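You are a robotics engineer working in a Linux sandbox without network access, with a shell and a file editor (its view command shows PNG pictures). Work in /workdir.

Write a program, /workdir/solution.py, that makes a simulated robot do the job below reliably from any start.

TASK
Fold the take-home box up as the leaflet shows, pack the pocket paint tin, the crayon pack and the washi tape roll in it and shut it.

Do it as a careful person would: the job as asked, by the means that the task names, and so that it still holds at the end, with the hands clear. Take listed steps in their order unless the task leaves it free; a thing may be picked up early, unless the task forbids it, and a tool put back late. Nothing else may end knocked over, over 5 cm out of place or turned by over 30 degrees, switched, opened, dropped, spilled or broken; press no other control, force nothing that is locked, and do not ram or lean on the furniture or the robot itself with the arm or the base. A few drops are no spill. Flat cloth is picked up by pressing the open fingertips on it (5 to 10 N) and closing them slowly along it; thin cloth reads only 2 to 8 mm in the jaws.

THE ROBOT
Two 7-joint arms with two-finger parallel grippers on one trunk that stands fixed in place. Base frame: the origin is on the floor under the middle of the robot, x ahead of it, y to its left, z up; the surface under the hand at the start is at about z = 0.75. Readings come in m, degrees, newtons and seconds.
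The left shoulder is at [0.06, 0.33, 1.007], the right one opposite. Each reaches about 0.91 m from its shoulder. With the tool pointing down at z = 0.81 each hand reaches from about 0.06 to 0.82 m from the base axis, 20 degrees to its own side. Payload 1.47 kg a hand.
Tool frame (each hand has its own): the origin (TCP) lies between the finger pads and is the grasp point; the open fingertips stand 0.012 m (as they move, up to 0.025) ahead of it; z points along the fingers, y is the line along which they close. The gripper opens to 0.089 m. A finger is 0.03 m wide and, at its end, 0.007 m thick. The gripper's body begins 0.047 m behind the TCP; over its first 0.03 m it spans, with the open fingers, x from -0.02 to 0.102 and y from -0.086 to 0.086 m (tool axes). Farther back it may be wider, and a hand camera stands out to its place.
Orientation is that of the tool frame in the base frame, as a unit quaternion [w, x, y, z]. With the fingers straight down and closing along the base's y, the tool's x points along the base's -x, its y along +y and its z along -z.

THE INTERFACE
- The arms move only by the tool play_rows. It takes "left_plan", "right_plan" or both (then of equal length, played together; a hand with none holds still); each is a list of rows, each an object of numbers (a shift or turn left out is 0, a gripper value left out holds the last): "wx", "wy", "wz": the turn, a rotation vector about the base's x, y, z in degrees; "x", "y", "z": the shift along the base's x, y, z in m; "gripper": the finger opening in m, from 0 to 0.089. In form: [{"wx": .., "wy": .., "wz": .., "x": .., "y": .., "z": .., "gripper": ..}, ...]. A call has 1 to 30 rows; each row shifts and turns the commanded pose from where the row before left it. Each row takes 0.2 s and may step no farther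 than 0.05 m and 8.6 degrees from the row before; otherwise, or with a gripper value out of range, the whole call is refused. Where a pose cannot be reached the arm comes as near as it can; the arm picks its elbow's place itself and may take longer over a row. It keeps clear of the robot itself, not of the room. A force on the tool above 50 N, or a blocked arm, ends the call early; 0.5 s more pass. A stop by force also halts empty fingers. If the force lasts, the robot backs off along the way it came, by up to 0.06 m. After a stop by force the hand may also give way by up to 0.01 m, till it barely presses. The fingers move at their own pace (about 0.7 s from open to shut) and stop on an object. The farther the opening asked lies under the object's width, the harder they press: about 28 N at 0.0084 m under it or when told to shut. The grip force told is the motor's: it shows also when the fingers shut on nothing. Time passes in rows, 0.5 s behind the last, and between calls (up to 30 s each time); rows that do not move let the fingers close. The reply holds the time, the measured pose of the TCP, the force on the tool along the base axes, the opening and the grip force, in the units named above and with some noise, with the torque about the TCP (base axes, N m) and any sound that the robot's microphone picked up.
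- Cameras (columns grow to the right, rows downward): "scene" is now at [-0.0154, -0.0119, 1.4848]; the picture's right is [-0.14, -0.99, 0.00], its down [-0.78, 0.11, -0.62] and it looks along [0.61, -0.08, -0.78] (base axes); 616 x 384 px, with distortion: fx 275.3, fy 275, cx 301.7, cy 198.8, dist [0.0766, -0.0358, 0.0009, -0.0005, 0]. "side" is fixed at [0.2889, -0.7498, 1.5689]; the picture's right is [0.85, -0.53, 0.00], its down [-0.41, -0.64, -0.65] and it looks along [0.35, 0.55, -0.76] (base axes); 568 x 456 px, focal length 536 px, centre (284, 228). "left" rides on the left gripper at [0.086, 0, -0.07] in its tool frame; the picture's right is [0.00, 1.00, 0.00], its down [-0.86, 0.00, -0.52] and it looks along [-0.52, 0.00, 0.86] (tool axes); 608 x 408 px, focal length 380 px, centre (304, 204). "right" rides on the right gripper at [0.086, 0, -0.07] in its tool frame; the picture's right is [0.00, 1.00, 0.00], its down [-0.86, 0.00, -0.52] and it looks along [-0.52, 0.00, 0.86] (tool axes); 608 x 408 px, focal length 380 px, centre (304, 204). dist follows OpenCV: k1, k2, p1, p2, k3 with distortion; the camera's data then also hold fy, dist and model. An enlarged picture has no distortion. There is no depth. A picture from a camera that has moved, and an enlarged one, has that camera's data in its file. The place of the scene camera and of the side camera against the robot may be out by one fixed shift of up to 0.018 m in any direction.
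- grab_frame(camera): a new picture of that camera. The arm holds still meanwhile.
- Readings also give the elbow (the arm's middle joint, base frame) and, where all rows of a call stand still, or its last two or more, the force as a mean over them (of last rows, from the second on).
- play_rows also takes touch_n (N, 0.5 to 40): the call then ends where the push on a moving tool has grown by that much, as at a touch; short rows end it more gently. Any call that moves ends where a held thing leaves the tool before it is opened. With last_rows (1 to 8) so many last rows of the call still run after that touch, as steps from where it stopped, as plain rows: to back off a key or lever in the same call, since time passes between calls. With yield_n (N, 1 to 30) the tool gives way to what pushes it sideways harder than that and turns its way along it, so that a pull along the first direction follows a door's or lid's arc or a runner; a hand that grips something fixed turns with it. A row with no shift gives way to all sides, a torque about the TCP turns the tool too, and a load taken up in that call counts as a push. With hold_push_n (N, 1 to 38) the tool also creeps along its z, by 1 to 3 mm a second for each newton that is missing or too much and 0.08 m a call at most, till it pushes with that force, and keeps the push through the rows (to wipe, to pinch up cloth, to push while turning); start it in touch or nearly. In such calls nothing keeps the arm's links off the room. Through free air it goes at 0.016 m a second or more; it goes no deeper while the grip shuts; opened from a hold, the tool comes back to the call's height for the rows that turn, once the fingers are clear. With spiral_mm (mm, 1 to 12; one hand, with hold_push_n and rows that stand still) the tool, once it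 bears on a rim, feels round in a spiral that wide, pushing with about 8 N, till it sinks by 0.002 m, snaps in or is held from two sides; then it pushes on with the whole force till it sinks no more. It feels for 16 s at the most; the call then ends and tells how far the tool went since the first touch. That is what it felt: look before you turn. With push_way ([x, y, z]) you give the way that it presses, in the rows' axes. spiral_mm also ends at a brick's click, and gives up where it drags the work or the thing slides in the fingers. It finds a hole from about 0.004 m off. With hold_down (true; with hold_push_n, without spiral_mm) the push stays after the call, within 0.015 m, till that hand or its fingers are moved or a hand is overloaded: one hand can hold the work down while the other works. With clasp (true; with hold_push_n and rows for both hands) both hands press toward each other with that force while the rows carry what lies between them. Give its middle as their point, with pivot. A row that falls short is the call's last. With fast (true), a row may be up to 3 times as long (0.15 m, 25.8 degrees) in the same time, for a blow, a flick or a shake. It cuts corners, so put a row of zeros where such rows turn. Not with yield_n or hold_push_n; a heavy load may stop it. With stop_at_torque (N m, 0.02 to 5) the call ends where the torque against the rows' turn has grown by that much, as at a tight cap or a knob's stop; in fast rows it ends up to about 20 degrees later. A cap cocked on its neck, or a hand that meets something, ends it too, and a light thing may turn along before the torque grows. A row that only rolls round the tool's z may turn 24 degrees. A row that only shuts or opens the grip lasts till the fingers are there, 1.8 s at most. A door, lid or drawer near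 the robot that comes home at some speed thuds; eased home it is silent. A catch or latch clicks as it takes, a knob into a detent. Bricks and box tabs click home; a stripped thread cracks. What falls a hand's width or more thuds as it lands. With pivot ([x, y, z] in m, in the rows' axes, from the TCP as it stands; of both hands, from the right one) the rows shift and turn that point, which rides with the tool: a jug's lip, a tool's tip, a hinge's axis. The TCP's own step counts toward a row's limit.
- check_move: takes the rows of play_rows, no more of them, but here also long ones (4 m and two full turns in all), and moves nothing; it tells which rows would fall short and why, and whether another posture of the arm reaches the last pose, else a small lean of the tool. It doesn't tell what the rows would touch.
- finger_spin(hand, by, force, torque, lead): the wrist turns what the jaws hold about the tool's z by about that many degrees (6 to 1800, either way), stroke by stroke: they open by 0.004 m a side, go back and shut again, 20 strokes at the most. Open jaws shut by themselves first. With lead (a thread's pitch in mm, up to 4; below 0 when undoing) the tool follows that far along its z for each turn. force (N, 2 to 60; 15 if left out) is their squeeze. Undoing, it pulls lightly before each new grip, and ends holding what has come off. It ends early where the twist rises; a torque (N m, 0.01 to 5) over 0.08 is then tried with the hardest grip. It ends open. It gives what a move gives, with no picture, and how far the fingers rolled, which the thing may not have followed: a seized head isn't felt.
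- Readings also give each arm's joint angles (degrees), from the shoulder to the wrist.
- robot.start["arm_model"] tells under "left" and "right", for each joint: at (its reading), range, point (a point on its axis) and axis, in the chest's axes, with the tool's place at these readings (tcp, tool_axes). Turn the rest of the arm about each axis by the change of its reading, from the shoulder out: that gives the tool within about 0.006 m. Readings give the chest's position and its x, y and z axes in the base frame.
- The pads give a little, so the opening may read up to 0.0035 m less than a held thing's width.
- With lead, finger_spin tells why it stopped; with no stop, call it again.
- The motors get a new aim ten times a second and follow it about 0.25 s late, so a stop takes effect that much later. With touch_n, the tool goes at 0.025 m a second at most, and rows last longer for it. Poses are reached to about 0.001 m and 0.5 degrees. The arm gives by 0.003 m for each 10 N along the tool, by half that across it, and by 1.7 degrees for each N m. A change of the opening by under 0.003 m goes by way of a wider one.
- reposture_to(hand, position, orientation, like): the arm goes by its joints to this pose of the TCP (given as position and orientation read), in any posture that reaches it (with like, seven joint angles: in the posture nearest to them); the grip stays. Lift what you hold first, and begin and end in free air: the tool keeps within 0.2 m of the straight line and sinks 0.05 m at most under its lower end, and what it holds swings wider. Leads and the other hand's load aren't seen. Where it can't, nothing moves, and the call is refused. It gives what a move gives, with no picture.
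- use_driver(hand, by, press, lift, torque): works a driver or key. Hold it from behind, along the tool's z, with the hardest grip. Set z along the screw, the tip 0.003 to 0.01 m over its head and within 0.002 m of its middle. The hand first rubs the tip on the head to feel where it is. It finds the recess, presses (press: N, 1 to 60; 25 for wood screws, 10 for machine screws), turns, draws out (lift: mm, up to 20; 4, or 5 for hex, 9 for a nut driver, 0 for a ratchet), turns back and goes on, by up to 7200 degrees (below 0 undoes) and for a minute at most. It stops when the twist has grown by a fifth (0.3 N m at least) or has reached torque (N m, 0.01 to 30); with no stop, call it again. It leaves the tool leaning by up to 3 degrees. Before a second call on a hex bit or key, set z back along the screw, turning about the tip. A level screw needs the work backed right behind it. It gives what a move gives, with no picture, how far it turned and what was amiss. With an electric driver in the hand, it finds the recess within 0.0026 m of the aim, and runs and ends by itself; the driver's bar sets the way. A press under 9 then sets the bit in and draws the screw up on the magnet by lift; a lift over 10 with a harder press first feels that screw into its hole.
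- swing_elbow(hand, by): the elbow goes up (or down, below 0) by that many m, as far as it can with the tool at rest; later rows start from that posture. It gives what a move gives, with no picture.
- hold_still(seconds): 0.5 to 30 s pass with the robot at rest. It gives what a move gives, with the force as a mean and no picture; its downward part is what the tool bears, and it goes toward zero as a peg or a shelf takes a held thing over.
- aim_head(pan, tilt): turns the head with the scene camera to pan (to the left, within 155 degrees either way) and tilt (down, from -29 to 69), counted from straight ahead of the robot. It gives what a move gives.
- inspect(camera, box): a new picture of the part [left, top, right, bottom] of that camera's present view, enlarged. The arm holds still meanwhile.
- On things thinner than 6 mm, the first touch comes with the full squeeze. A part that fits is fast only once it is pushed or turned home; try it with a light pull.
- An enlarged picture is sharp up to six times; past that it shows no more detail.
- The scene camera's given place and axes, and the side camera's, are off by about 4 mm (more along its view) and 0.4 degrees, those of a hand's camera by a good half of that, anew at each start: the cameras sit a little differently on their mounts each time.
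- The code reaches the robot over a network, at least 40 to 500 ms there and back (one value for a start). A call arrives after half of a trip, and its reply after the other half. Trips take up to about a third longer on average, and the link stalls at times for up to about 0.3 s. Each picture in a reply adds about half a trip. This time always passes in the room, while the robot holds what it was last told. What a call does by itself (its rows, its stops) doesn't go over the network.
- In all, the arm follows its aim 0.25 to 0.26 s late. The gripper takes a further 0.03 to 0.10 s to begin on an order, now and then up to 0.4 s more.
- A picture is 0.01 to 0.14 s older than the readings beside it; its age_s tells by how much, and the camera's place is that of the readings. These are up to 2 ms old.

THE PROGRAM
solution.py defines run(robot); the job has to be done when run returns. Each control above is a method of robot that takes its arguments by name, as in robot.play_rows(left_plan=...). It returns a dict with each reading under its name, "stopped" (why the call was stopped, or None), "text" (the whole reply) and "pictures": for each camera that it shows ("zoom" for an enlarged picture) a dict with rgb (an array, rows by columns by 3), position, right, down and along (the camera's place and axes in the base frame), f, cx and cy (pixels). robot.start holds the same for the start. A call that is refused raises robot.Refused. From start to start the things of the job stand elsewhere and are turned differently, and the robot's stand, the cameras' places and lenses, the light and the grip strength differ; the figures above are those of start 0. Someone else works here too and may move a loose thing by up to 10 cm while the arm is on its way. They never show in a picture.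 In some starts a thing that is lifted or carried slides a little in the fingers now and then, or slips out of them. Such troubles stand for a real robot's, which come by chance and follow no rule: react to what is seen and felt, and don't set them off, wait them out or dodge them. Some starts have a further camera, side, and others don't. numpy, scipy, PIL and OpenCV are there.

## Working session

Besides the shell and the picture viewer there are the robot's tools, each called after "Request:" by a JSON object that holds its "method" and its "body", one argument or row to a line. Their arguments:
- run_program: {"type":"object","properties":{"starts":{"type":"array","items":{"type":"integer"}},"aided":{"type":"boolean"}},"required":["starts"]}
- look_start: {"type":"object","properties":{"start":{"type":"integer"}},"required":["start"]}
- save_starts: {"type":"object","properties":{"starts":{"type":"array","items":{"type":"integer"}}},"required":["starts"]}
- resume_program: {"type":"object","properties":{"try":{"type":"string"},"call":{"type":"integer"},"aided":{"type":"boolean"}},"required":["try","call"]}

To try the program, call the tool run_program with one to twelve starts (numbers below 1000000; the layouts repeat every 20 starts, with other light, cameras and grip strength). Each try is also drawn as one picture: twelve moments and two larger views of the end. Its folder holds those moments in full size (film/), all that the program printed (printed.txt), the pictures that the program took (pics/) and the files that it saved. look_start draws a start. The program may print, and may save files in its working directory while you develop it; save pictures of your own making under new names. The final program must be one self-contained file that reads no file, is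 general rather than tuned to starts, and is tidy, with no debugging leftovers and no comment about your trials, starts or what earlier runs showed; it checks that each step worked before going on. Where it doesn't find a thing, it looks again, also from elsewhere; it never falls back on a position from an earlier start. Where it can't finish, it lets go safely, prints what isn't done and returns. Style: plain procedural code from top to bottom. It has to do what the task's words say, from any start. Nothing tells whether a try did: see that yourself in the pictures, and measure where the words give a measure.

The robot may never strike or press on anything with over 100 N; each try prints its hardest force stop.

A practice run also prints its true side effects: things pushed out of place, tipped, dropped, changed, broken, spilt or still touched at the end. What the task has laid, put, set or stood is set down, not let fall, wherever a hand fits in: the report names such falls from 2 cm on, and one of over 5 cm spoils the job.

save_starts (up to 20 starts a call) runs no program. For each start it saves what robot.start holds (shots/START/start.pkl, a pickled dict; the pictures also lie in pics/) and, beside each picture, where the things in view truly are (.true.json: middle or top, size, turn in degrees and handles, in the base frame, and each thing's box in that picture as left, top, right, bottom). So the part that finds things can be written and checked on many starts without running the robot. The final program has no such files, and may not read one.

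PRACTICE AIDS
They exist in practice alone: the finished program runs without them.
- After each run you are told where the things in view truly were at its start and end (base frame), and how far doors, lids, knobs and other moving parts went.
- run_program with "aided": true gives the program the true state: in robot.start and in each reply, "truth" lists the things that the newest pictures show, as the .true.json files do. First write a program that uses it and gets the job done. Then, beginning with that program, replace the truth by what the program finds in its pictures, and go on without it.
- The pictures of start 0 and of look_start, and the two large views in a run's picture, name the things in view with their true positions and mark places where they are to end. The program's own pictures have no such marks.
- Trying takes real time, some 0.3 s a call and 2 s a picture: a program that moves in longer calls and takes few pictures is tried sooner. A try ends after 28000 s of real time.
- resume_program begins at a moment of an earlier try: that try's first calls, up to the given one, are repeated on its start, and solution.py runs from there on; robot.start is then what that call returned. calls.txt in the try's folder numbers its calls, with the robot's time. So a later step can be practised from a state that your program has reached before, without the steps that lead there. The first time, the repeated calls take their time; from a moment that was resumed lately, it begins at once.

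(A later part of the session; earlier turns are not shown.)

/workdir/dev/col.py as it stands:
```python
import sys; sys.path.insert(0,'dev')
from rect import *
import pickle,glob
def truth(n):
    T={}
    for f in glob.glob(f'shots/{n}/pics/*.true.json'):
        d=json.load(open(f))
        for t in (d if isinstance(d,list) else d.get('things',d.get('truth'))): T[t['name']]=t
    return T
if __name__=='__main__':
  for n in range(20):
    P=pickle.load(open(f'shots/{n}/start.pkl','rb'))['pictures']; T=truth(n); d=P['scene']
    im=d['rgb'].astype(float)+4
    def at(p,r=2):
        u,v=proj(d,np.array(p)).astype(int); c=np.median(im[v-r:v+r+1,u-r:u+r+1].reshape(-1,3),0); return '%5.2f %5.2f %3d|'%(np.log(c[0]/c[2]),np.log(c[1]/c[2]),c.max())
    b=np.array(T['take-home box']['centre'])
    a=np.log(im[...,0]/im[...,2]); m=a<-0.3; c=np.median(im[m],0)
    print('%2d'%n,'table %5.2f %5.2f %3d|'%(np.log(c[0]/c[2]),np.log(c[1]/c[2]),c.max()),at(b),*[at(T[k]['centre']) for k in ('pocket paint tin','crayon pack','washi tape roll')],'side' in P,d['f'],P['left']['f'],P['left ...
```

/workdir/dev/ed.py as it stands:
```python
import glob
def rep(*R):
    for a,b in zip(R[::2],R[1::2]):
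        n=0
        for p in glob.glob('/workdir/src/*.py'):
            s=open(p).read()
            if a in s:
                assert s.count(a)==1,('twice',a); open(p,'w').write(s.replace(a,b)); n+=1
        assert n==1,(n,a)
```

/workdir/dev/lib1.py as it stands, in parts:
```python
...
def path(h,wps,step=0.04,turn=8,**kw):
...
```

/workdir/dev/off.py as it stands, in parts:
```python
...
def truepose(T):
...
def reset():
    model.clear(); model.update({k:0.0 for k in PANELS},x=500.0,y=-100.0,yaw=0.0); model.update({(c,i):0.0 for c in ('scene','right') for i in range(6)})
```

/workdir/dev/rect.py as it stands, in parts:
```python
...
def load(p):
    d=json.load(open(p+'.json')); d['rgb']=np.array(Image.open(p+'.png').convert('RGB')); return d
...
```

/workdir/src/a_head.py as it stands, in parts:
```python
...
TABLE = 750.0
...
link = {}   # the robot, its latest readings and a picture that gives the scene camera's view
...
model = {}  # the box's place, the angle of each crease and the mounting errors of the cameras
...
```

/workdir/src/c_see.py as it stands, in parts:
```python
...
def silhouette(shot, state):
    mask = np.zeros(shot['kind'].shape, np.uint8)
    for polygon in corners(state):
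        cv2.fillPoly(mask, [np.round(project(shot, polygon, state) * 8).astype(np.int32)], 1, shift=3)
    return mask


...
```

View /workdir/pics/m.png

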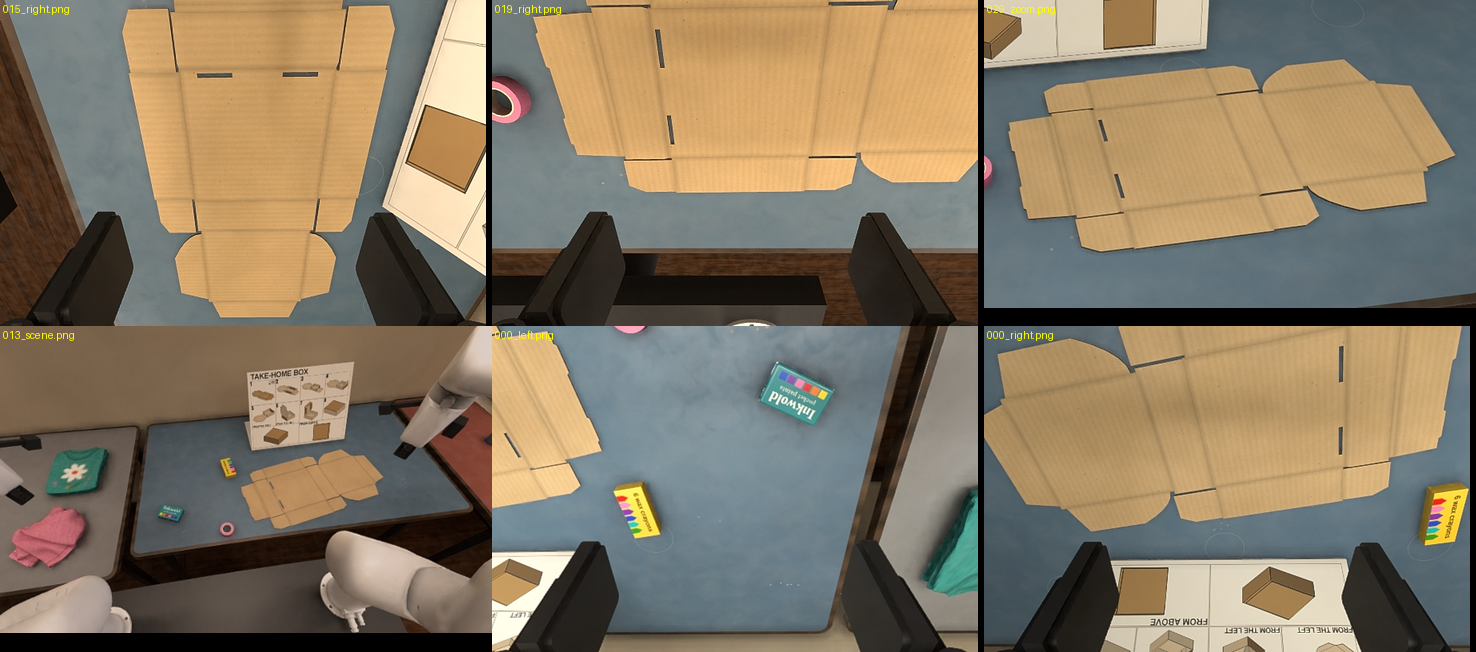

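```bash
cd /workdir && cat dev/mont.py dev/rect.py; cat > dev/c2.py <<'EOF'
import sys; sys.path.insert(0,'dev')
from off import *
import os
starts=sorted(int(s) for s in os.listdir('shots'))
rows=[]
for n in starts:
    S=pickle.load(open(f'shots/{n}/start.pkl','rb')); T=truth(n); reset()
    model.update(zip(('x','y','yaw'),truepose(T)))
    out='%3d'%n
    for cam in ('scene','right','left'):
        d=dict(S['pictures'][cam],camera=cam); rgb=cv2.GaussianBlur(d['rgb'].astype(np.float32),(0,0),0.8)+4
        d['kind']=rgb[...,0]
        w,g=np.log(rgb[...,0]/rgb[...,2]),np.log(rgb[...,1]/rgb[...,2])
        sil=silhouette(d,model); card=cv2.erode(sil,np.ones((9,9)))>0
        rows_,cols_=np.indices(sil.shape)[...,None]
        rays=((cols_-d['cx'])*np.array(d['right'])+(rows_-d['cy'])*np.array(d['down']))/d['f']+np.array(d['along'])
        eye=np.array(d['position'])*1000; P=eye+rays*(TABLE-eye[2])/np.minimum(rays[...,2:],-0.01)
        tab=(P[...,0]>350)&(P[...,0]<700)&(np.abs(P[...,1])<400)&(cv2.dilate(sil,np.ones((21,21)))==0)&(rgb.max(2)>50)
        lo=tab&(w<np.percentile(w[tab],50))
        def f(m): return '%5.2f %5.2f %3d'%(np.median(w[m]),np.median(g[m]),np.median(rgb.max(2)[m])) if m.sum()>50 else ' '*15
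        cm=card&(w>np.median(w[lo])+0.4)
        out+=' | '+f(lo)+' ; '+f(cm)
    print(out)
EOF
python dev/c2.py
```

```text
import sys
from PIL import Image, ImageDraw
out=sys.argv[1]; cols=int(sys.argv[2]); sc=float(sys.argv[3]); fs=sys.argv[4:]
ims=[Image.open(f).convert('RGB') for f in fs]
ims=[i.resize((int(i.width*sc),int(i.height*sc)),Image.LANCZOS) for i in ims]
w=max(i.width for i in ims); h=max(i.height for i in ims)
W=Image.new('RGB',(w*cols,h*((len(ims)+cols-1)//cols)))
for k,i in enumerate(ims):
    ImageDraw.Draw(i).text((3,3),fs[k].split('/')[-1],fill=(255,255,0)); W.paste(i,((k%cols)*w,(k//cols)*h))
W.save(out)
import numpy as np, json, cv2
from PIL import Image, ImageDraw
def load(p):
    d=json.load(open(p+'.json')); d['rgb']=np.array(Image.open(p+'.png').convert('RGB')); return d
def proj(d,P):
    v=P-np.array(d['position']); z=v@np.array(d['along']); x=v@np.array(d['right'])/z; y=v@np.array(d['down'])/z
    if 'dist' in d:
        k1,k2,p1,p2,k3=d['dist']; r=x*x+y*y; s=1+k1*r+k2*r*r+k3*r**3
        x,y=x*s+2*p1*x*y+p2*(r+2*x*x), y*s+p1*(r+2*y*y)+2*p2*x*y
    return np.stack([d['cx']+d['f']*x,d['cy']+d.get('fy',d['f'])*y],-1)
if __name__=='__main__':
    c=np.array([0.506,-0.105]); a=np.radians(8.4); R=np.array([[np.cos(a),-np.sin(a)],[np.sin(a),np.cos(a)]])
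    s=4
    for name,(y0,y1) in (('002',(-0.11,0.22)),('005',(-0.37,-0.04))):
        d=load(f'runs/004_start5/pics/{name}_right')
        Y,X=np.meshgrid(np.arange(y0,y1,0.001/s),np.arange(-0.145,0.145,0.001/s))
        P=np.dstack([np.dstack([X,Y])@R.T+c,np.full(X.shape,0.753)])
        uv=(proj(d,P)-0.5).astype(np.float32)
        im=Image.fromarray(cv2.remap(d['rgb'],uv[...,0],uv[...,1],cv2.INTER_CUBIC)); D=ImageDraw.Draw(im,'RGBA')
        for y in range(int(y0*1000),int(y1*1000),10):
            D.line([((y-y0*1000)*s,0),((y-y0*1000)*s,2000)],fill=(255,0,0,60)); D.text(((y-y0*1000)*s,0),str(y),fill='white')
        for x in range(-140,150,10):
            D.line([(0,(x+145)*s),(2000,(x+145)*s)],fill=(255,0,0,60)); D.text((0,(x+145)*s),str(x),fill='white')
        im.save(f'pics/r{name}.png')
  0 | -0.25 -0.10 130 ;  0.53  0.33 207 | -0.21 -0.08 133 ;  0.56  0.35 224 | -0.23 -0.07 136 ;  0.50  0.33 210
  1 | -0.20 -0.09 106 ;  0.60  0.36 192 | -0.30 -0.12 130 ;  0.50  0.32 192 | -0.25 -0.12 135 ;  0.51  0.29 215
  2 | -0.34 -0.15 105 ;  0.46  0.29 165 | -0.29 -0.13 148 ;  0.47  0.29 240 | -0.21 -0.08 138 ;  0.53  0.32 231
  3 | -0.21 -0.08 125 ;  0.57  0.35 213 | -0.27 -0.10 129 ;  0.52  0.33 204 | -0.28 -0.10 156 ;  0.47  0.31 239
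  4 | -0.27 -0.12 126 ;  0.53  0.32 195 | -0.22 -0.09 123 ;  0.57  0.35 207 | -0.28 -0.11 158 ;  0.49  0.31 205
  5 | -0.23 -0.08 118 ;  0.56  0.34 205 | -0.32 -0.11 127 ;  0.48  0.32 215 | -0.25 -0.10 130 ;  0.51  0.32 218
  6 | -0.19 -0.05 131 ;  0.59  0.38 232 | -0.25 -0.09 106 ;  0.55  0.35 171 | -0.20 -0.05 151 ;  0.53  0.35 241
  7 | -0.26 -0.08 118 ;  0.53  0.35 186 | -0.29 -0.10 111 ;  0.53  0.34 175 | -0.15 -0.02 136 ;  0.59  0.39 229
  8 | -0.18 -0.07 128 ;  0.60  0.36 219 | -0.17 -0.07 112 ;  0.61  0.37 205 | -0.22 -0.08 168 ;  0.49  0.32 257
  9 | -0.26 -0.10  94 ;  0.55  0.35 161 | -0.40 -0.18 139 ;  0.39  0.25 201 | -0.26 -0.08 150 ;  0.51  0.33 228
 10 | -0.21 -0.08 126 ;  0.57  0.36 206 | -0.13 -0.03 133 ;  0.66  0.40 247 | -0.18 -0.06 150 ;  0.55  0.35 247
 11 | -0.33 -0.12 118 ;  0.46  0.31 187 | -0.40 -0.17 111 ;  0.42  0.27 162 | -0.28 -0.12 107 ;  0.49  0.30 178
 12 | -0.22 -0.08 113 ;  0.59  0.36 204 | -0.27 -0.10 144 ;  0.54  0.34 228 | -0.22 -0.08 117 ;  0.54  0.33 183
 13 | -0.23 -0.09 103 ;  0.56  0.35 184 | -0.29 -0.11 124 ;  0.49  0.32 194 | -0.29 -0.10 150 ;  0.44  0.30 239
 14 | -0.21 -0.07 108 ;  0.60  0.38 180 | -0.23 -0.07 116 ;  0.59  0.38 185 | -0.20 -0.08 149 ;  0.57  0.35 224
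 15 | -0.25 -0.08 103 ;  0.55  0.37 178 | -0.16 -0.03 126 ;  0.62  0.40 225 | -0.27 -0.10 167 ;  0.37  0.28 254
 16 | -0.34 -0.16 112 ;  0.47  0.29 181 | -0.41 -0.19 146 ;  0.41  0.26 201 | -0.32 -0.14 143 ;  0.46  0.27 203
 17 | -0.30 -0.12 108 ;  0.50  0.32 178 | -0.29 -0.11 128 ;  0.53  0.33 209 | -0.28 -0.10 144 ;  0.49  0.32 199
 18 | -0.26 -0.09 106 ;  0.55  0.35 183 | -0.25 -0.09 100 ;  0.58  0.36 178 | -0.07 -0.02 114 ;  0.71  0.40 214
 19 | -0.26 -0.11 111 ;  0.51  0.32 184 | -0.39 -0.17 147 ;  0.39  0.25 204 | -0.26 -0.12 174 ;  0.39  0.26 258
 23 | -0.21 -0.06 112 ;  0.58  0.38 194 | -0.12 -0.01 118 ;  0.68  0.43 216 | -0.18 -0.04 137 ;  0.59  0.39 234
 51 | -0.12 -0.04  81 ;  0.69  0.42 151 | -0.26 -0.08 129 ;  0.56  0.37 191 | -0.22 -0.07 150 ;  0.53  0.35 234
100 | -0.30 -0.12 119 ;  0.50  0.33 168 | -0.30 -0.12 135 ;  0.51  0.32 209 | -0.20 -0.08 181 ;  0.43  0.30 237
101 | -0.19 -0.04 125 ;  0.60  0.39 209 | -0.19 -0.05 117 ;  0.61  0.39 196 | -0.19 -0.06 146 ;  0.59  0.37 236
102 | -0.32 -0.13 132 ;  0.46  0.29 204 | -0.29 -0.11 140 ;  0.48  0.30 232 | -0.32 -0.11 163 ;  0.38  0.27 229
103 | -0.33 -0.14 141 ;  0.44  0.27 221 | -0.32 -0.13 147 ;  0.47  0.30 236 | -0.27 -0.09 158 ;  0.47  0.31 243
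104 | -0.23 -0.08 130 ;  0.56  0.35 219 | -0.20 -0.07 126 ;  0.59  0.36 234 | -0.17 -0.05 140 ;  0.58  0.36 236
105 | -0.29 -0.10 103 ;  0.53  0.35 168 | -0.27 -0.08 112 ;  0.55  0.36 185 | -0.24 -0.08 117 ;  0.55  0.36 177
106 | -0.26 -0.08  84 ;  0.56  0.37 145 | -0.20 -0.06 119 ;  0.58  0.37 198 | -0.23 -0.07 132 ;  0.52  0.34 217
107 | -0.24 -0.07 105 ;  0.55  0.37 191 | -0.36 -0.14 121 ;  0.45  0.30 195 | -0.25 -0.09 126 ;  0.50  0.32 207
108 | -0.17 -0.05 103 ;  0.63  0.39 179 | -0.24 -0.10 127 ;  0.57  0.35 204 | -0.26 -0.10 143 ;  0.49  0.31 212
109 | -0.31 -0.12 137 ;  0.47  0.30 203 | -0.37 -0.13 133 ;  0.44  0.31 202 | -0.32 -0.11 151 ;  0.44  0.30 218
110 | -0.24 -0.09 130 ;  0.53  0.33 210 | -0.21 -0.08 116 ;  0.58  0.35 204 | -0.25 -0.10 143 ;  0.48  0.30 220
111 | -0.28 -0.11 118 ;  0.50  0.31 196 | -0.32 -0.13 146 ;  0.48  0.30 220 | -0.24 -0.09 159 ;  0.51  0.32 238
112 | -0.25 -0.09 127 ;  0.56  0.35 202 | -0.29 -0.14 135 ;  0.52  0.30 208 | -0.23 -0.09 149 ;  0.55  0.33 221
113 | -0.28 -0.12 139 ;  0.50  0.31 218 | -0.30 -0.12 105 ;  0.49  0.31 171 | -0.26 -0.10 144 ;  0.48  0.30 226
114 | -0.37 -0.17 121 ;  0.42  0.27 183 | -0.35 -0.14 131 ;  0.46  0.30 199 | -0.34 -0.14 140 ;  0.44  0.28 197
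115 | -0.36 -0.14 138 ;  0.43  0.28 210 | -0.34 -0.14 148 ;  0.44  0.29 229 | -0.27 -0.10 140 ;  0.49  0.31 217
116 | -0.34 -0.12  99 ;  0.48  0.33 163 | -0.27 -0.10 120 ;  0.53  0.34 187 | -0.28 -0.09 148 ;  0.49  0.32 220
117 | -0.34 -0.13 115 ;  0.45  0.31 178 | -0.34 -0.13 142 ;  0.46  0.30 218 | -0.28 -0.11 161 ;  0.48  0.30 227
200 | -0.32 -0.13 131 ;  0.46  0.30 201 | -0.28 -0.12 136 ;  0.49  0.31 208 | -0.18 -0.07 138 ;  0.54  0.33 225
201 | -0.32 -0.14 113 ;  0.48  0.29 177 | -0.40 -0.16 126 ;  0.40  0.27 171 | -0.35 -0.15 161 ;  0.38  0.24 228
202 | -0.22 -0.09 139 ;  0.55  0.34 243 | -0.27 -0.11 129 ;  0.50  0.31 221 | -0.24 -0.08 154 ;  0.47  0.31 234
203 | -0.21 -0.07 108 ;  0.58  0.37 193 | -0.28 -0.09 102 ;  0.53  0.36 170 | -0.21 -0.07 127 ;  0.53  0.34 207
204 | -0.26 -0.10 133 ;  0.52  0.33 217 | -0.26 -0.10 145 ;  0.51  0.32 235 | -0.20 -0.07 152 ;  0.56  0.34 243
205 | -0.26 -0.09 113 ;  0.55  0.36 182 | -0.35 -0.13 121 ;  0.47  0.31 180 | -0.28 -0.10 151 ;  0.48  0.31 219
206 | -0.19 -0.06 112 ;  0.59  0.37 202 | -0.22 -0.07 121 ;  0.57  0.37 197 | -0.19 -0.06 141 ;  0.56  0.35 230
207 | -0.24 -0.08 109 ;  0.57  0.36 183 | -0.29 -0.11 123 ;  0.51  0.33 192 | -0.21 -0.07 129 ;  0.53  0.33 207
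208 | -0.26 -0.11 115 ;  0.53  0.33 200 | -0.22 -0.09 147 ;  0.51  0.33 258 | -0.29 -0.12 162 ;  0.45  0.29 251
209 | -0.37 -0.17 113 ;  0.45  0.28 166 | -0.37 -0.16 160 ;  0.43  0.27 227 | -0.37 -0.17 152 ;  0.39  0.24 214
210 | -0.25 -0.09 116 ;  0.54  0.35 194 | -0.29 -0.10 122 ;  0.52  0.34 197 | -0.22 -0.07 146 ;  0.53  0.35 240
211 | -0.19 -0.05 135 ;  0.58  0.38 229 | -0.20 -0.04 119 ;  0.60  0.40 204 | -0.16 -0.02 122 ;  0.61  0.40 201
212 | -0.22 -0.05 122 ;  0.58  0.39 202 | -0.28 -0.11 102 ;  0.55  0.34 164 | -0.17 -0.03 128 ;  0.62  0.40 203
213 | -0.22 -0.06 132 ;  0.55  0.36 223 | -0.20 -0.05 108 ;  0.58  0.37 214 | -0.10 -0.02 138 ;  0.63  0.39 245
214 | -0.25 -0.09 103 ;  0.55  0.35 177 | -0.25 -0.09 133 ;  0.55  0.36 203 | -0.26 -0.08 143 ;  0.51  0.34 231
215 | -0.34 -0.14 110 ;  0.45  0.29 165 | -0.26 -0.10 115 ;  0.53  0.33 197 | -0.27 -0.10 162 ;  0.46  0.30 248
216 | -0.25 -0.10 117 ;  0.56  0.34 190 | -0.37 -0.15 129 ;  0.44  0.29 184 | -0.38 -0.15 164 ;  0.38  0.26 220
217 | -0.20 -0.07 106 ;  0.60  0.38 183 | -0.22 -0.08 122 ;  0.59  0.37 192 | -0.08 -0.02 132 ;  0.66  0.39 230
218 | -0.35 -0.14 105 ;  0.47  0.31 162 | -0.28 -0.12 115 ;  0.53  0.33 183 | -0.31 -0.11 173 ;  0.46  0.29 245
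219 | -0.27 -0.09 129 ;  0.51  0.34 213 | -0.22 -0.07 139 ;  0.53  0.34 249 | -0.23 -0.06 143 ;  0.47  0.33 224
220 | -0.36 -0.16 132 ;  0.45  0.28 185 | -0.30 -0.15 126 ;  0.45  0.28 179 | -0.38 -0.16 150 ;  0.38  0.24 202
221 | -0.23 -0.07 115 ;  0.57  0.37 192 | -0.25 -0.08 119 ;  0.55  0.36 189 | -0.32 -0.10 149 ;  0.45  0.31 216
222 | -0.20 -0.08 115 ;  0.58  0.35 206 | -0.19 -0.08 106 ;  0.60  0.35 206 | -0.23 -0.08 160 ;  0.48  0.32 252
223 | -0.27 -0.11 133 ;  0.49  0.31 216 | -0.24 -0.10 132 ;  0.53  0.32 222 | -0.27 -0.11 160 ;  0.46  0.29 251
224 | -0.30 -0.12 124 ;  0.50  0.32 191 | -0.34 -0.12 127 ;  0.47  0.31 204 | -0.31 -0.12 138 ;  0.46  0.29 207
225 | -0.23 -0.06 106 ;  0.58  0.38 179 | -0.17 -0.06 117 ;  0.64  0.37 208 | -0.30 -0.14 159 ;  0.46  0.27 223
226 | -0.38 -0.15 136 ;  0.41  0.28 206 | -0.30 -0.13 118 ;  0.51  0.32 181 | -0.33 -0.14 158 ;  0.46  0.29 220
227 | -0.26 -0.10 119 ;  0.54  0.34 190 | -0.24 -0.10 125 ;  0.57  0.35 201 | -0.25 -0.09 157 ;  0.47  0.31 248
228 | -0.39 -0.19 144 ;  0.39  0.24 204 | -0.39 -0.19 146 ;  0.39  0.24 213 | -0.38 -0.16 163 ;  0.35  0.23 224
229 | -0.35 -0.15 133 ;  0.44  0.29 194 | -0.22 -0.09 100 ;  0.59  0.36 177 | -0.22 -0.07 140 ;  0.53  0.34 228
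230 | -0.25 -0.11 101 ;  0.56  0.34 167 | -0.25 -0.10 138 ;  0.54  0.34 207 | -0.24 -0.08 163 ;  0.49  0.32 242
231 | -0.29 -0.12 148 ;  0.48  0.30 233 | -0.27 -0.11 121 ;  0.53  0.32 207 | -0.23 -0.09 141 ;  0.53  0.32 225
232 | -0.30 -0.11 116 ;  0.51  0.33 184 | -0.25 -0.09 132 ;  0.56  0.34 216 | -0.26 -0.09 154 ;  0.50  0.32 228
233 | -0.19 -0.03 113 ;  0.61  0.41 192 | -0.21 -0.05 128 ;  0.57  0.38 219 | -0.11 -0.01 138 ;  0.62  0.39 242
234 | -0.39 -0.17 142 ;  0.40  0.26 209 | -0.37 -0.16 130 ;  0.44  0.29 183 | -0.33 -0.14 174 ;  0.44  0.28 228
235 | -0.21 -0.06 118 ;  0.57  0.37 209 | -0.23 -0.08 129 ;  0.54  0.34 231 | -0.29 -0.09 157 ;  0.45  0.31 241
236 | -0.35 -0.13 124 ;  0.45  0.31 188 | -0.25 -0.10 111 ;  0.57  0.35 165 | -0.35 -0.15 130 ;  0.35  0.22 162
237 | -0.32 -0.10 136 ;  0.45  0.32 210 | -0.17 -0.05 125 ;  0.64  0.39 228 | -0.25 -0.07 122 ;                
238 | -0.34 -0.14 127 ;  0.46  0.30 189 | -0.37 -0.16 136 ;  0.43  0.28 200 | -0.37 -0.14 150 ;  0.40  0.26 206
239 | -0.25 -0.09 134 ;  0.52  0.34 203 | -0.34 -0.14 144 ;  0.46  0.29 223 | -0.18 -0.08 204 ;  0.32  0.28 258
```

```bash
cd /workdir && cat > dev/c3.py <<'EOF'
import sys; sys.path.insert(0,'dev')
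from off import *
def est(rgb):
    rgb = cv2.GaussianBlur(rgb.astype(np.float32), (0, 0), 0.8) + 4
    w,g=np.log(rgb[...,0]/rgb[...,2]),np.log(rgb[...,1]/rgb[...,2]); lit=rgb.max(2)>35
    old=lit&(w<-0.15)&(g<0)
    b=lit&(w<0.05)&(np.abs(g-0.55*w-0.045)<0.07)
    if b.mean()<0.01: return 'none'
    b2=b&(w<np.percentile(w[b],15)+0.12)
    c=(w>0.3)&(np.abs(g-0.5*w-0.075)<0.06)&(rgb.max(2)>110)
    return 'old %.2f %5.2f %5.2f new %.2f %.2f %5.2f %5.2f %3d card %.2f '%(old.mean(),np.median(w[old]),np.median(g[old]),b.mean(),b2.mean(),np.median(w[b2]),np.median(g[b2]),np.median(rgb.max(2)[b2]),c.mean())+(str(np.percentile(w[c]-np.median(w[b2]),[2,10,50,90])) if c.any() else '')
if __name__=='__main__':
  for r in sys.argv[1:]:
    for cam in ('scene','zoom','left','right'):
        fs=sorted(glob.glob(f'runs/{r}/pics/*_{cam}.png'))
        for f in fs[::max(1,len(fs)//7)]:
            print(f[-14:],est(np.array(Image.open(f).convert('RGB'))))
EOF
python dev/c3.py 078_start22 078_start30 2>/dev/null
```

```text
/000_scene.png old 0.14 -0.36 -0.16 new 0.39 0.13 -0.36 -0.16 126 card 0.06 [0.66 0.7  0.79 0.81]
/013_scene.png old 0.15 -0.36 -0.16 new 0.35 0.15 -0.36 -0.16 141 card 0.08 [0.66 0.67 0.77 0.79]
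/032_scene.png old 0.15 -0.36 -0.15 new 0.36 0.15 -0.36 -0.15 145 card 0.07 [0.66 0.66 0.76 0.78]
/036_scene.png old 0.15 -0.36 -0.15 new 0.36 0.15 -0.36 -0.16 145 card 0.07 [0.66 0.66 0.76 0.78]
s/031_zoom.png old 0.32 -0.36 -0.16 new 0.32 0.31 -0.36 -0.16 138 card 0.45 [0.73 0.77 0.79 0.8 ]
s/147_zoom.png old 0.40 -0.36 -0.15 new 0.41 0.39 -0.36 -0.15 149 card 0.35 [0.73 0.76 0.77 0.79]
s/213_zoom.png old 0.36 -0.36 -0.16 new 0.50 0.35 -0.36 -0.16 121 card 0.27 [0.74 0.78 0.8  0.84]
s/285_zoom.png old 0.30 -0.36 -0.15 new 0.38 0.30 -0.36 -0.15 149 card 0.31 [0.74 0.76 0.78 0.91]
s/351_zoom.png old 0.26 -0.35 -0.15 new 0.38 0.25 -0.35 -0.15 140 card 0.28 [0.73 0.77 0.8  0.91]
s/440_zoom.png old 0.37 -0.35 -0.16 new 0.48 0.35 -0.35 -0.16 134 card 0.29 [0.75 0.77 0.79 0.87]
s/497_zoom.png old 0.32 -0.34 -0.15 new 0.46 0.29 -0.34 -0.15 147 card 0.08 [0.74 0.76 0.78 0.94]
s/603_zoom.png old 0.77 -0.35 -0.15 new 0.80 0.76 -0.35 -0.15 148 card 0.16 [0.74 0.81 0.85 0.91]
s/000_left.png old 0.50 -0.32 -0.13 new 0.59 0.48 -0.32 -0.13 177 card 0.08 [0.65 0.68 0.71 0.74]
s/058_left.png old 0.82 -0.33 -0.14 new 0.84 0.74 -0.33 -0.14 157 card 0.00 [0.64 0.65 0.72 1.22]
s/073_left.png old 0.73 -0.32 -0.13 new 0.74 0.68 -0.32 -0.13 171 card 0.00 [0.63 0.66 0.75 0.96]
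s/088_left.png old 0.45 -0.30 -0.13 new 0.46 0.43 -0.30 -0.13 166 card 0.12 [0.66 0.69 0.71 0.72]
s/502_left.png old 0.53 -0.32 -0.13 new 0.66 0.47 -0.32 -0.13 154 card 0.00 [0.65 0.75 0.95 1.69]
s/515_left.png old 0.75 -0.33 -0.14 new 0.85 0.74 -0.33 -0.14 161 card 0.00 [0.63 0.64 0.7  0.85]
s/527_left.png old 0.41 -0.29 -0.12 new 0.51 0.41 -0.29 -0.12 161 card 0.00 
s/553_left.png old 0.39 -0.32 -0.13 new 0.40 0.36 -0.32 -0.14 173 card 0.18 [0.71 0.76 0.78 1.05]
s/574_left.png old 0.26 -0.36 -0.15 new 0.25 0.19 -0.36 -0.15 164 card 0.24 [0.76 0.79 0.85 1.02]
/000_right.png old 0.31 -0.30 -0.13 new 0.31 0.30 -0.30 -0.13 130 card 0.48 [0.72 0.77 0.79 0.81]
/017_right.png old 0.20 -0.30 -0.13 new 0.22 0.20 -0.30 -0.13 139 card 0.42 [0.71 0.77 0.79 0.8 ]
/020_right.png old 0.12 -0.26 -0.11 new 0.13 0.11 -0.26 -0.11 153 card 0.46 [0.69 0.73 0.75 0.76]
/024_right.png old 0.28 -0.31 -0.13 new 0.30 0.27 -0.31 -0.13 147 card 0.35 [0.71 0.77 0.78 0.8 ]
/000_scene.png old 0.13 -0.19 -0.05 new 0.21 0.14 -0.19 -0.05 129 card 0.18 [0.54 0.56 0.58 0.78]
/012_scene.png old 0.14 -0.19 -0.05 new 0.17 0.15 -0.19 -0.05 137 card 0.25 [0.54 0.55 0.57 0.75]
/030_scene.png old 0.14 -0.19 -0.05 new 0.17 0.15 -0.19 -0.05 139 card 0.25 [0.54 0.55 0.57 0.75]
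/034_scene.png old 0.14 -0.19 -0.05 new 0.17 0.15 -0.19 -0.05 139 card 0.25 [0.54 0.55 0.57 0.75]
s/029_zoom.png old 0.32 -0.19 -0.05 new 0.35 0.34 -0.19 -0.05 134 card 0.44 [0.65 0.74 0.77 0.79]
s/081_zoom.png old 0.25 -0.19 -0.05 new 0.34 0.31 -0.18 -0.05 147 card 0.38 [0.63 0.7  0.73 0.8 ]
s/141_zoom.png old 0.23 -0.19 -0.05 new 0.34 0.28 -0.18 -0.05 131 card 0.34 [0.65 0.75 0.77 0.82]
s/189_zoom.png old 0.19 -0.18 -0.05 new 0.28 0.24 -0.17 -0.05 145 card 0.31 [0.62 0.72 0.75 0.82]
s/268_zoom.png old 0.25 -0.17 -0.05 new 0.39 0.33 -0.16 -0.05 145 card 0.23 [0.62 0.72 0.76 0.83]
s/317_zoom.png old 0.24 -0.18 -0.05 new 0.38 0.32 -0.18 -0.05 121 card 0.33 [0.7  0.78 0.8  0.84]
s/362_zoom.png old 0.29 -0.19 -0.05 new 0.41 0.36 -0.18 -0.05 117 card 0.33 [0.71 0.79 0.82 0.85]
s/399_zoom.png old 0.30 -0.18 -0.05 new 0.40 0.39 -0.17 -0.05 148 card 0.09 [0.65 0.7  0.77 0.87]
s/000_left.png old 0.22 -0.17 -0.04 new 0.53 0.51 -0.14 -0.03 128 card 0.12 [0.55 0.68 0.72 0.75]
s/037_left.png old 0.24 -0.18 -0.05 new 0.66 0.63 -0.13 -0.03 140 card 0.00 [0.46 0.59 0.73 0.86]
s/049_left.png old 0.15 -0.18 -0.05 new 0.56 0.55 -0.12 -0.03 147 card 0.00 [0.5  0.57 0.78 0.91]
s/403_left.png old 0.16 -0.18 -0.05 new 0.59 0.58 -0.12 -0.03 159 card 0.00 [0.45 0.53 0.8  1.1 ]
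s/413_left.png old 0.08 -0.18 -0.04 new 0.17 0.15 -0.16 -0.04 144 card 0.38 [0.61 0.72 0.82 0.96]
s/416_left.png old 0.12 -0.16 -0.04 new 0.79 0.76 -0.12 -0.03 121 card 0.00 [0.42 0.43 0.48 0.69]
s/425_left.png old 0.09 -0.17 -0.04 new 0.27 0.25 -0.14 -0.03 142 card 0.37 [0.65 0.7  0.79 0.97]
s/428_left.png old 0.19 -0.17 -0.04 new 0.82 0.81 -0.12 -0.03 135 card 0.00 [0.43 0.45 0.72 0.79]
s/438_left.png old 0.19 -0.18 -0.05 new 0.27 0.25 -0.17 -0.04 142 card 0.28 [0.55 0.78 0.86 1.  ]
/000_right.png old 0.13 -0.16 -0.04 new 0.36 0.35 -0.14 -0.03 111 card 0.43 [0.63 0.76 0.78 0.81]
/016_right.png old 0.08 -0.16 -0.04 new 0.22 0.21 -0.14 -0.03 124 card 0.42 [0.61 0.75 0.78 0.8 ]
/019_right.png old 0.00 -0.16 -0.04 new 0.15 0.14 -0.12 -0.03 121 card 0.50 [0.66 0.73 0.77 0.78]
/023_right.png old 0.08 -0.16 -0.04 new 0.25 0.24 -0.14 -0.03 120 card 0.40 [0.65 0.75 0.78 0.8 ]
```

```bash
cd /workdir && cp -r src dev/src_bak1 && PYTHONPATH=dev python - <<'EOF'
from ed import rep
rep('''def sort_colours(shot, camera):
    """Add maps to a picture: 'kind' is 1 on card and -1 on the blue table, 'cut' is high on corrugated edges."""
    rgb = cv2.GaussianBlur(shot['rgb'].astype(np.float32), (0, 0), 0.8) + 4
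    warmth, green = np.log(rgb[..., 0] / rgb[..., 2]), np.log(rgb[..., 1] / rgb[..., 2])
    lit = rgb.max(2) > 35
    bluish = lit & (warmth < -0.15) & (green < 0)
    if bluish.mean() > 0.03:
        warmth, green = warmth - np.median(warmth[bluish]) - 0.42, green - np.median(green[bluish]) - 0.14
    card = lit & (warmth > 0.28) & (green > 0.4 * warmth)
    table = lit & (warmth < -0.18) & (green < -0.02) & (rgb[..., 0] < 175)
''','''def hues(shot, gains=1.0):
    """A picture's smoothed colours, and the logarithms of its red and of its green over its blue."""
    rgb = ((cv2.GaussianBlur(shot['rgb'].astype(np.float32), (0, 0), 0.8) + 4) * gains).astype(np.float32)
    return rgb, np.log(rgb[..., 0] / rgb[..., 2]), np.log(rgb[..., 1] / rgb[..., 2])


def colour_gains(shot):
    """The gains that take a camera's colour cast out, judged by the bluest large area, which is the table top."""
    rgb, warmth, green = hues(shot)
    bluish = (rgb.max(2) > 50) & (warmth < 0.05) & (np.abs(green - 0.55 * warmth - 0.045) < 0.08)
    if bluish.mean() < 0.02:
        return np.ones(3)
    top = bluish & (warmth < np.percentile(warmth[bluish], 15) + 0.12)
    cast = np.array([np.median(warmth[top]) + 0.27, np.median(green[top]) + 0.10, 0])
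    return np.exp(cast.mean() - cast)


def sort_colours(shot, camera):
    """Add maps to a picture: 'kind' is 1 on card and -1 on the blue table, 'cut' is high on corrugated edges."""
    rgb, warmth, green = hues(shot, link['gains'][camera])
    lit = rgb.max(2) > 35
    card = lit & (warmth > 0.38) & (green > 0.4 * warmth - 0.02)
    table = lit & (warmth < -0.03) & (green < 0.02) & (rgb[..., 0] < 185)
''',
'''    link.update(robot=robot, now=robot.start)
''','''    link.update(robot=robot, now=robot.start)
    link['gains'] = {camera: colour_gains(shot) for camera, shot in robot.start['pictures'].items()}
''')
EOF
cat dev/harness.py; cat dev/rl.py; cat dev/o3.py | head -60
```

```text
# ======== dev harness
import pickle,base64,traceback
np.set_printoptions(precision=1,suppress=True,linewidth=200)
DEV=dict(n=0,truth={},last=[])
_call,_look,_run=call,look,run
SH={'front wall':'A','wall top':'B','inner wall':'C','far side':'sF','near side':'sN','far front ear':'efF','near front ear':'efN','far back ear':'ebF','near back ear':'ebN','back wall':'bk','lid':'lid','far wing':'wF','near wing':'wN','flap':'fl'}
def tname(k): return 'take-home box '+k.replace('far ','left ').replace('near ','right ').replace('wing','lid wing').replace('flap','lid flap')
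DEV['tp']={}
def extra(r,hs):
    out=''
    for h in hs:
        J=r[h+'_joint angles']
        out+=''.join(f' J{i+1}={J[i]:.0f}' for i in (0,2,4,6) if abs(J[i])>168)+(f' J6={J[5]:.0f}' if abs(J[5])<12 or abs(J[5])>115 else '')
    for h in aim:
        J=np.array(r[h+'_joint angles'])
        if h not in hs and h in DEV and np.abs(J-DEV[h]).max()>1.5: out+=f' idle {h} {DEV[h].round()}->{J.round()}'
        DEV[h]=J
    T={t['name']:t for t in r.get('truth') or []}
    for k,v in SH.items():
        t=T.get(tname(k))
        if t and abs(t['now']-DEV['tp'].get(k,0))>1.5: out+=f" {v}={t['now']:.0f}"; DEV['tp'][k]=t['now']
    return out
def call(control,**a):
    DEV['n']+=1
    r=_call(control,**a)
    if 'left_position' in r:
        fr=[f for f in traceback.extract_stack()[:-1] if f.name not in('f','run','<module>','call','move')][-2:]
        hs=[h for h in aim if h+'_plan' in a or a.get('hand')==h]
        if control not in('grab_frame','inspect'):
            o=[h for h in aim if h not in hs and np.linalg.norm(force(h))>3]
            DEV.setdefault('tr',open('trace.txt','w')) if 'tr' not in DEV else 0
            DEV['tr'].write(f"{DEV['n']} t{r['t']:.0f} {fr[0].name[:10]}.{fr[1].name[:10]}:{fr[1].lineno} "+' '.join(f"{h[0].upper()}{tips_now(h)} F{force(h).round()} g{opening(h):.1f}/{r[h+'_gripper_force']:.0f}" for h in hs+o)+(' STOP '+r['stopped'][:60] if r.get('stopped') else '')+' '.join(re.findall('heard.*',r['text']))+extra(r,hs)+'\n'); DEV['tr'].flush()
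    if r.get('truth'): DEV['last']={t['name']:t for t in r['truth']}
    if r.get('stopped') and 'as much as was asked' not in r['stopped'] and 'held thing' not in r['stopped']: open('stops.txt','a').write(f"{DEV['n']} {a}\n{r['text']}\n")
    for l in r['text'].split('\n'):
        if 'out of reach' in l or 'leant' in l or 'thud' in l: print('  >>',DEV['n'],l[:160]); open('stops.txt','a').write(f"{DEV['n']} {a}\n{r['text']}\n")
    return r
DEV['prev']={}
_fit_box=fit_box
def fit_box(shot,guesses):
    T=DEV['last']
    pickle.dump(dict(shot={k:v for k,v in shot.items() if k in('rgb','position','right','down','along','f','fy','cx','cy','dist','camera')},model=dict(model),guesses=list(guesses),table=np.packbits(link['table']),step=DEV.get('step'),truth={k:T[tname(k)]['now'] for k in SH if T and tname(k) in T}),open(f"look{DEV['n']:04d}.pkl",'wb'))
    return _fit_box(shot,guesses)
def look(*a,**k):
    try: _look(*a,**k)
    finally:
        T=DEV['last']; out=f"  L{DEV['n']} ({model['x']:.0f},{model['y']:.0f},{model['yaw']:.1f})"
        if T and 'take-home box' in T:
            fr=panel_frames(model); A=[];B=[]
            for k in ['base',*SH]:
                t=T.get(tname(k) if k!='base' else 'take-home box')
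                if t and (k=='base' or k in('far side','near side','back wall','front wall','lid')):
                    st={**model,**{q:T[tname(q)]['now'] for q in SH if tname(q) in T}}; R,s_=panel_frames(st)[k]
                    o=np.array(PANELS[k][3]); A.append(to_box(R@[*(o.max(0)+o.min(0))/2,0]+s_)[:2]); B.append(to_box(np.array(t['centre'])*1000)[:2])
            A=np.array(A);B=np.array(B); a=A-A.mean(0); b=B-B.mean(0)
            y=np.degrees(np.arctan2((a[:,0]*b[:,1]-a[:,1]*b[:,0]).sum(),(a*b).sum()+1e-9)); e=B.mean(0)-rz(y)[:2,:2]@A.mean(0)
            out+=f" e({-e[0]:.1f},{-e[1]:.1f},{-y:.1f})"
        for k,v in SH.items():
            t=T.get(tname(k)) if T else None; cur=(model[k],t['now'] if t else None); old=DEV['prev'].get(k,(0,0))
            if abs(cur[0]-old[0])>2 or (t and abs(cur[1]-(old[1] or 0))>2):
                out+=f" {v}={cur[0]:.0f}"+(f"/{cur[1]:.0f}" if t else ''); DEV['prev'][k]=cur
            if t and abs(cur[0]-cur[1])>7:
                out+=f" !{v}={cur[0]:.0f}/{cur[1]:.0f}"
                if OPT.get('patch'): model[k]=cur[1]
        open('looks.txt','a').write(out+'\n')
        if OPT.get('v'): print(out)
def wrap(i,title,step):
    def f(*a):
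        keep={k:v for k,v in link.items() if k in('work','sides')}
        pickle.dump(dict(model=dict(model),link=keep,n=DEV['n'],t=link['now']['t']),open(f'state{i}_{DEV["n"]}.pkl','wb'))
        out=f"#{i} {title} @{DEV['n']} t={link['now']['t']:.0f}"; open('looks.txt','a').write(out+'\n')
        if OPT.get('v'): print(out)
        DEV['tries']=DEV.get('tries',0)+1 if DEV.get('step')==i else 0; DEV['step']=i
        if DEV['tries']>OPT.get('retries',3): raise SystemExit
        step(*a)
        if i==1: print('  work',link['work'])
    return f
def run(robot):
    global STEPS
    STEPS=[(t,wrap(i,t,s),a) for i,(t,s,a) in enumerate(STEPS)][OPT.get('first',0):OPT.get('last',99)+1]
    if 'state' in OPT:
        st=min(pickle.loads(base64.b64decode(OPT['state'])),key=lambda s:abs(s['t']-robot.start.get('t',s['t']))); DEV['n']=st['n']; OPT['arm']=st['arm']
        def restore():
            if 'left_position' not in link['now']: call('hold_still',seconds=0.5)
            model.update(st['model']); link.update(st['link']); link['scene']=photo('scene'); link['table']=find_table(link['scene'])
        STEPS.insert(0,('restore',restore,()))
        if 'left_position' not in robot.start:
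            r=robot.hold_still(seconds=0.5); DEV['n']+=1; robot.start={**robot.start,**r}
        if 'arm_model' not in robot.start: robot.start['arm_model']=OPT['arm']
    try: _run(robot)
    except SystemExit: print('dev stop')
exec(open('dev/off.py').read())
# replay looks: rl.py run:n ...
ims=[]
def gettable(r):
    link.pop('table',0); return find_table(loadpic(sorted(glob.glob(f'runs/{r}/pics/*scene.png'))[-1][:-4],'scene'))
for a in sys.argv[1:]:
    r,n=a.split(':'); d=pickle.load(open(glob.glob(f'runs/{r}/look{int(n):04d}.pkl')[0],'rb')); model.update(d['model']); link['table']=np.unpackbits(d['table'])[:GRID[...,0].size].reshape(GRID.shape[:2]) if 'table' in d else gettable(r); sh=mark_surroundings(sort_colours(d['shot'],'scene'))
    sc=[round(likeness(sh,{**model,**g})) for g in d['guesses']]; ok=fit_box(sh,d['guesses'])
    print(a,ok,{k:(round(model[k]),d['truth'].get(k)) for k in d['guesses'][0]},np.array(sc)-max(sc) if len(sc)<30 else ''); ims.append(draw(sh))
ims=[cv2.resize(i,(680,424)) for i in ims]
if len(ims)%2: ims.append(ims[0]*0)
Image.fromarray(np.vstack([np.hstack(ims[i:i+2]) for i in range(0,len(ims),2)])).save('pics/m.png')
exec(open('dev/off.py').read())
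N={'paint tin':'pocket paint tin','crayon pack':'crayon pack','tape roll':'washi tape roll'}
ims=[]
for n in range(20):
    P=pickle.load(open(f'shots/{n}/start.pkl','rb'))['pictures']; reset(); T=truth(n)
    sh=sort_colours(P['scene'],'scene'); link['table']=find_table(sh); model.update(zip(('x','y','yaw'),truepose(T)))
    fit_model([sh],{('scene',i):15. if i<3 else .4 for i in range(6)},(8,6,4,3,3))
    xs=GRID[link['table']>0]; out=f'{n} {xs.min(0)} {xs.max(0)}'
    for cam in ('scene','left'):
        s=sort_colours(P[cam],cam)
        for k,v in N.items():
            f=find_item(s,k)
            out+=' '+('-' if f is None else '(%.0f %.0f %.0f)'%(*(f[:2]-1000*np.array(T[v]['centre'][:2])),0 if 'tape' in k else (f[2]-T[v]['yaw']+90)%180-90))
        out+=' |'
    print(out)
    if n in (2,6,9,11,14,17):
        s=sort_colours(P['left'],'left'); im=(s['rgb']*0.5).astype(np.uint8)
        im[s['kind']>0]=(160,110,60); im[s['kind']<0]=(40,60,120)
        for k,c in zip(N,((0,255,200),(255,255,0),(255,0,255))): im[s[k]>0]=c
        ims.append(cv2.resize(im,(456,306)))
Image.fromarray(np.vstack([np.hstack(ims[:3]),np.hstack(ims[3:])])).save('pics/m.png')
```

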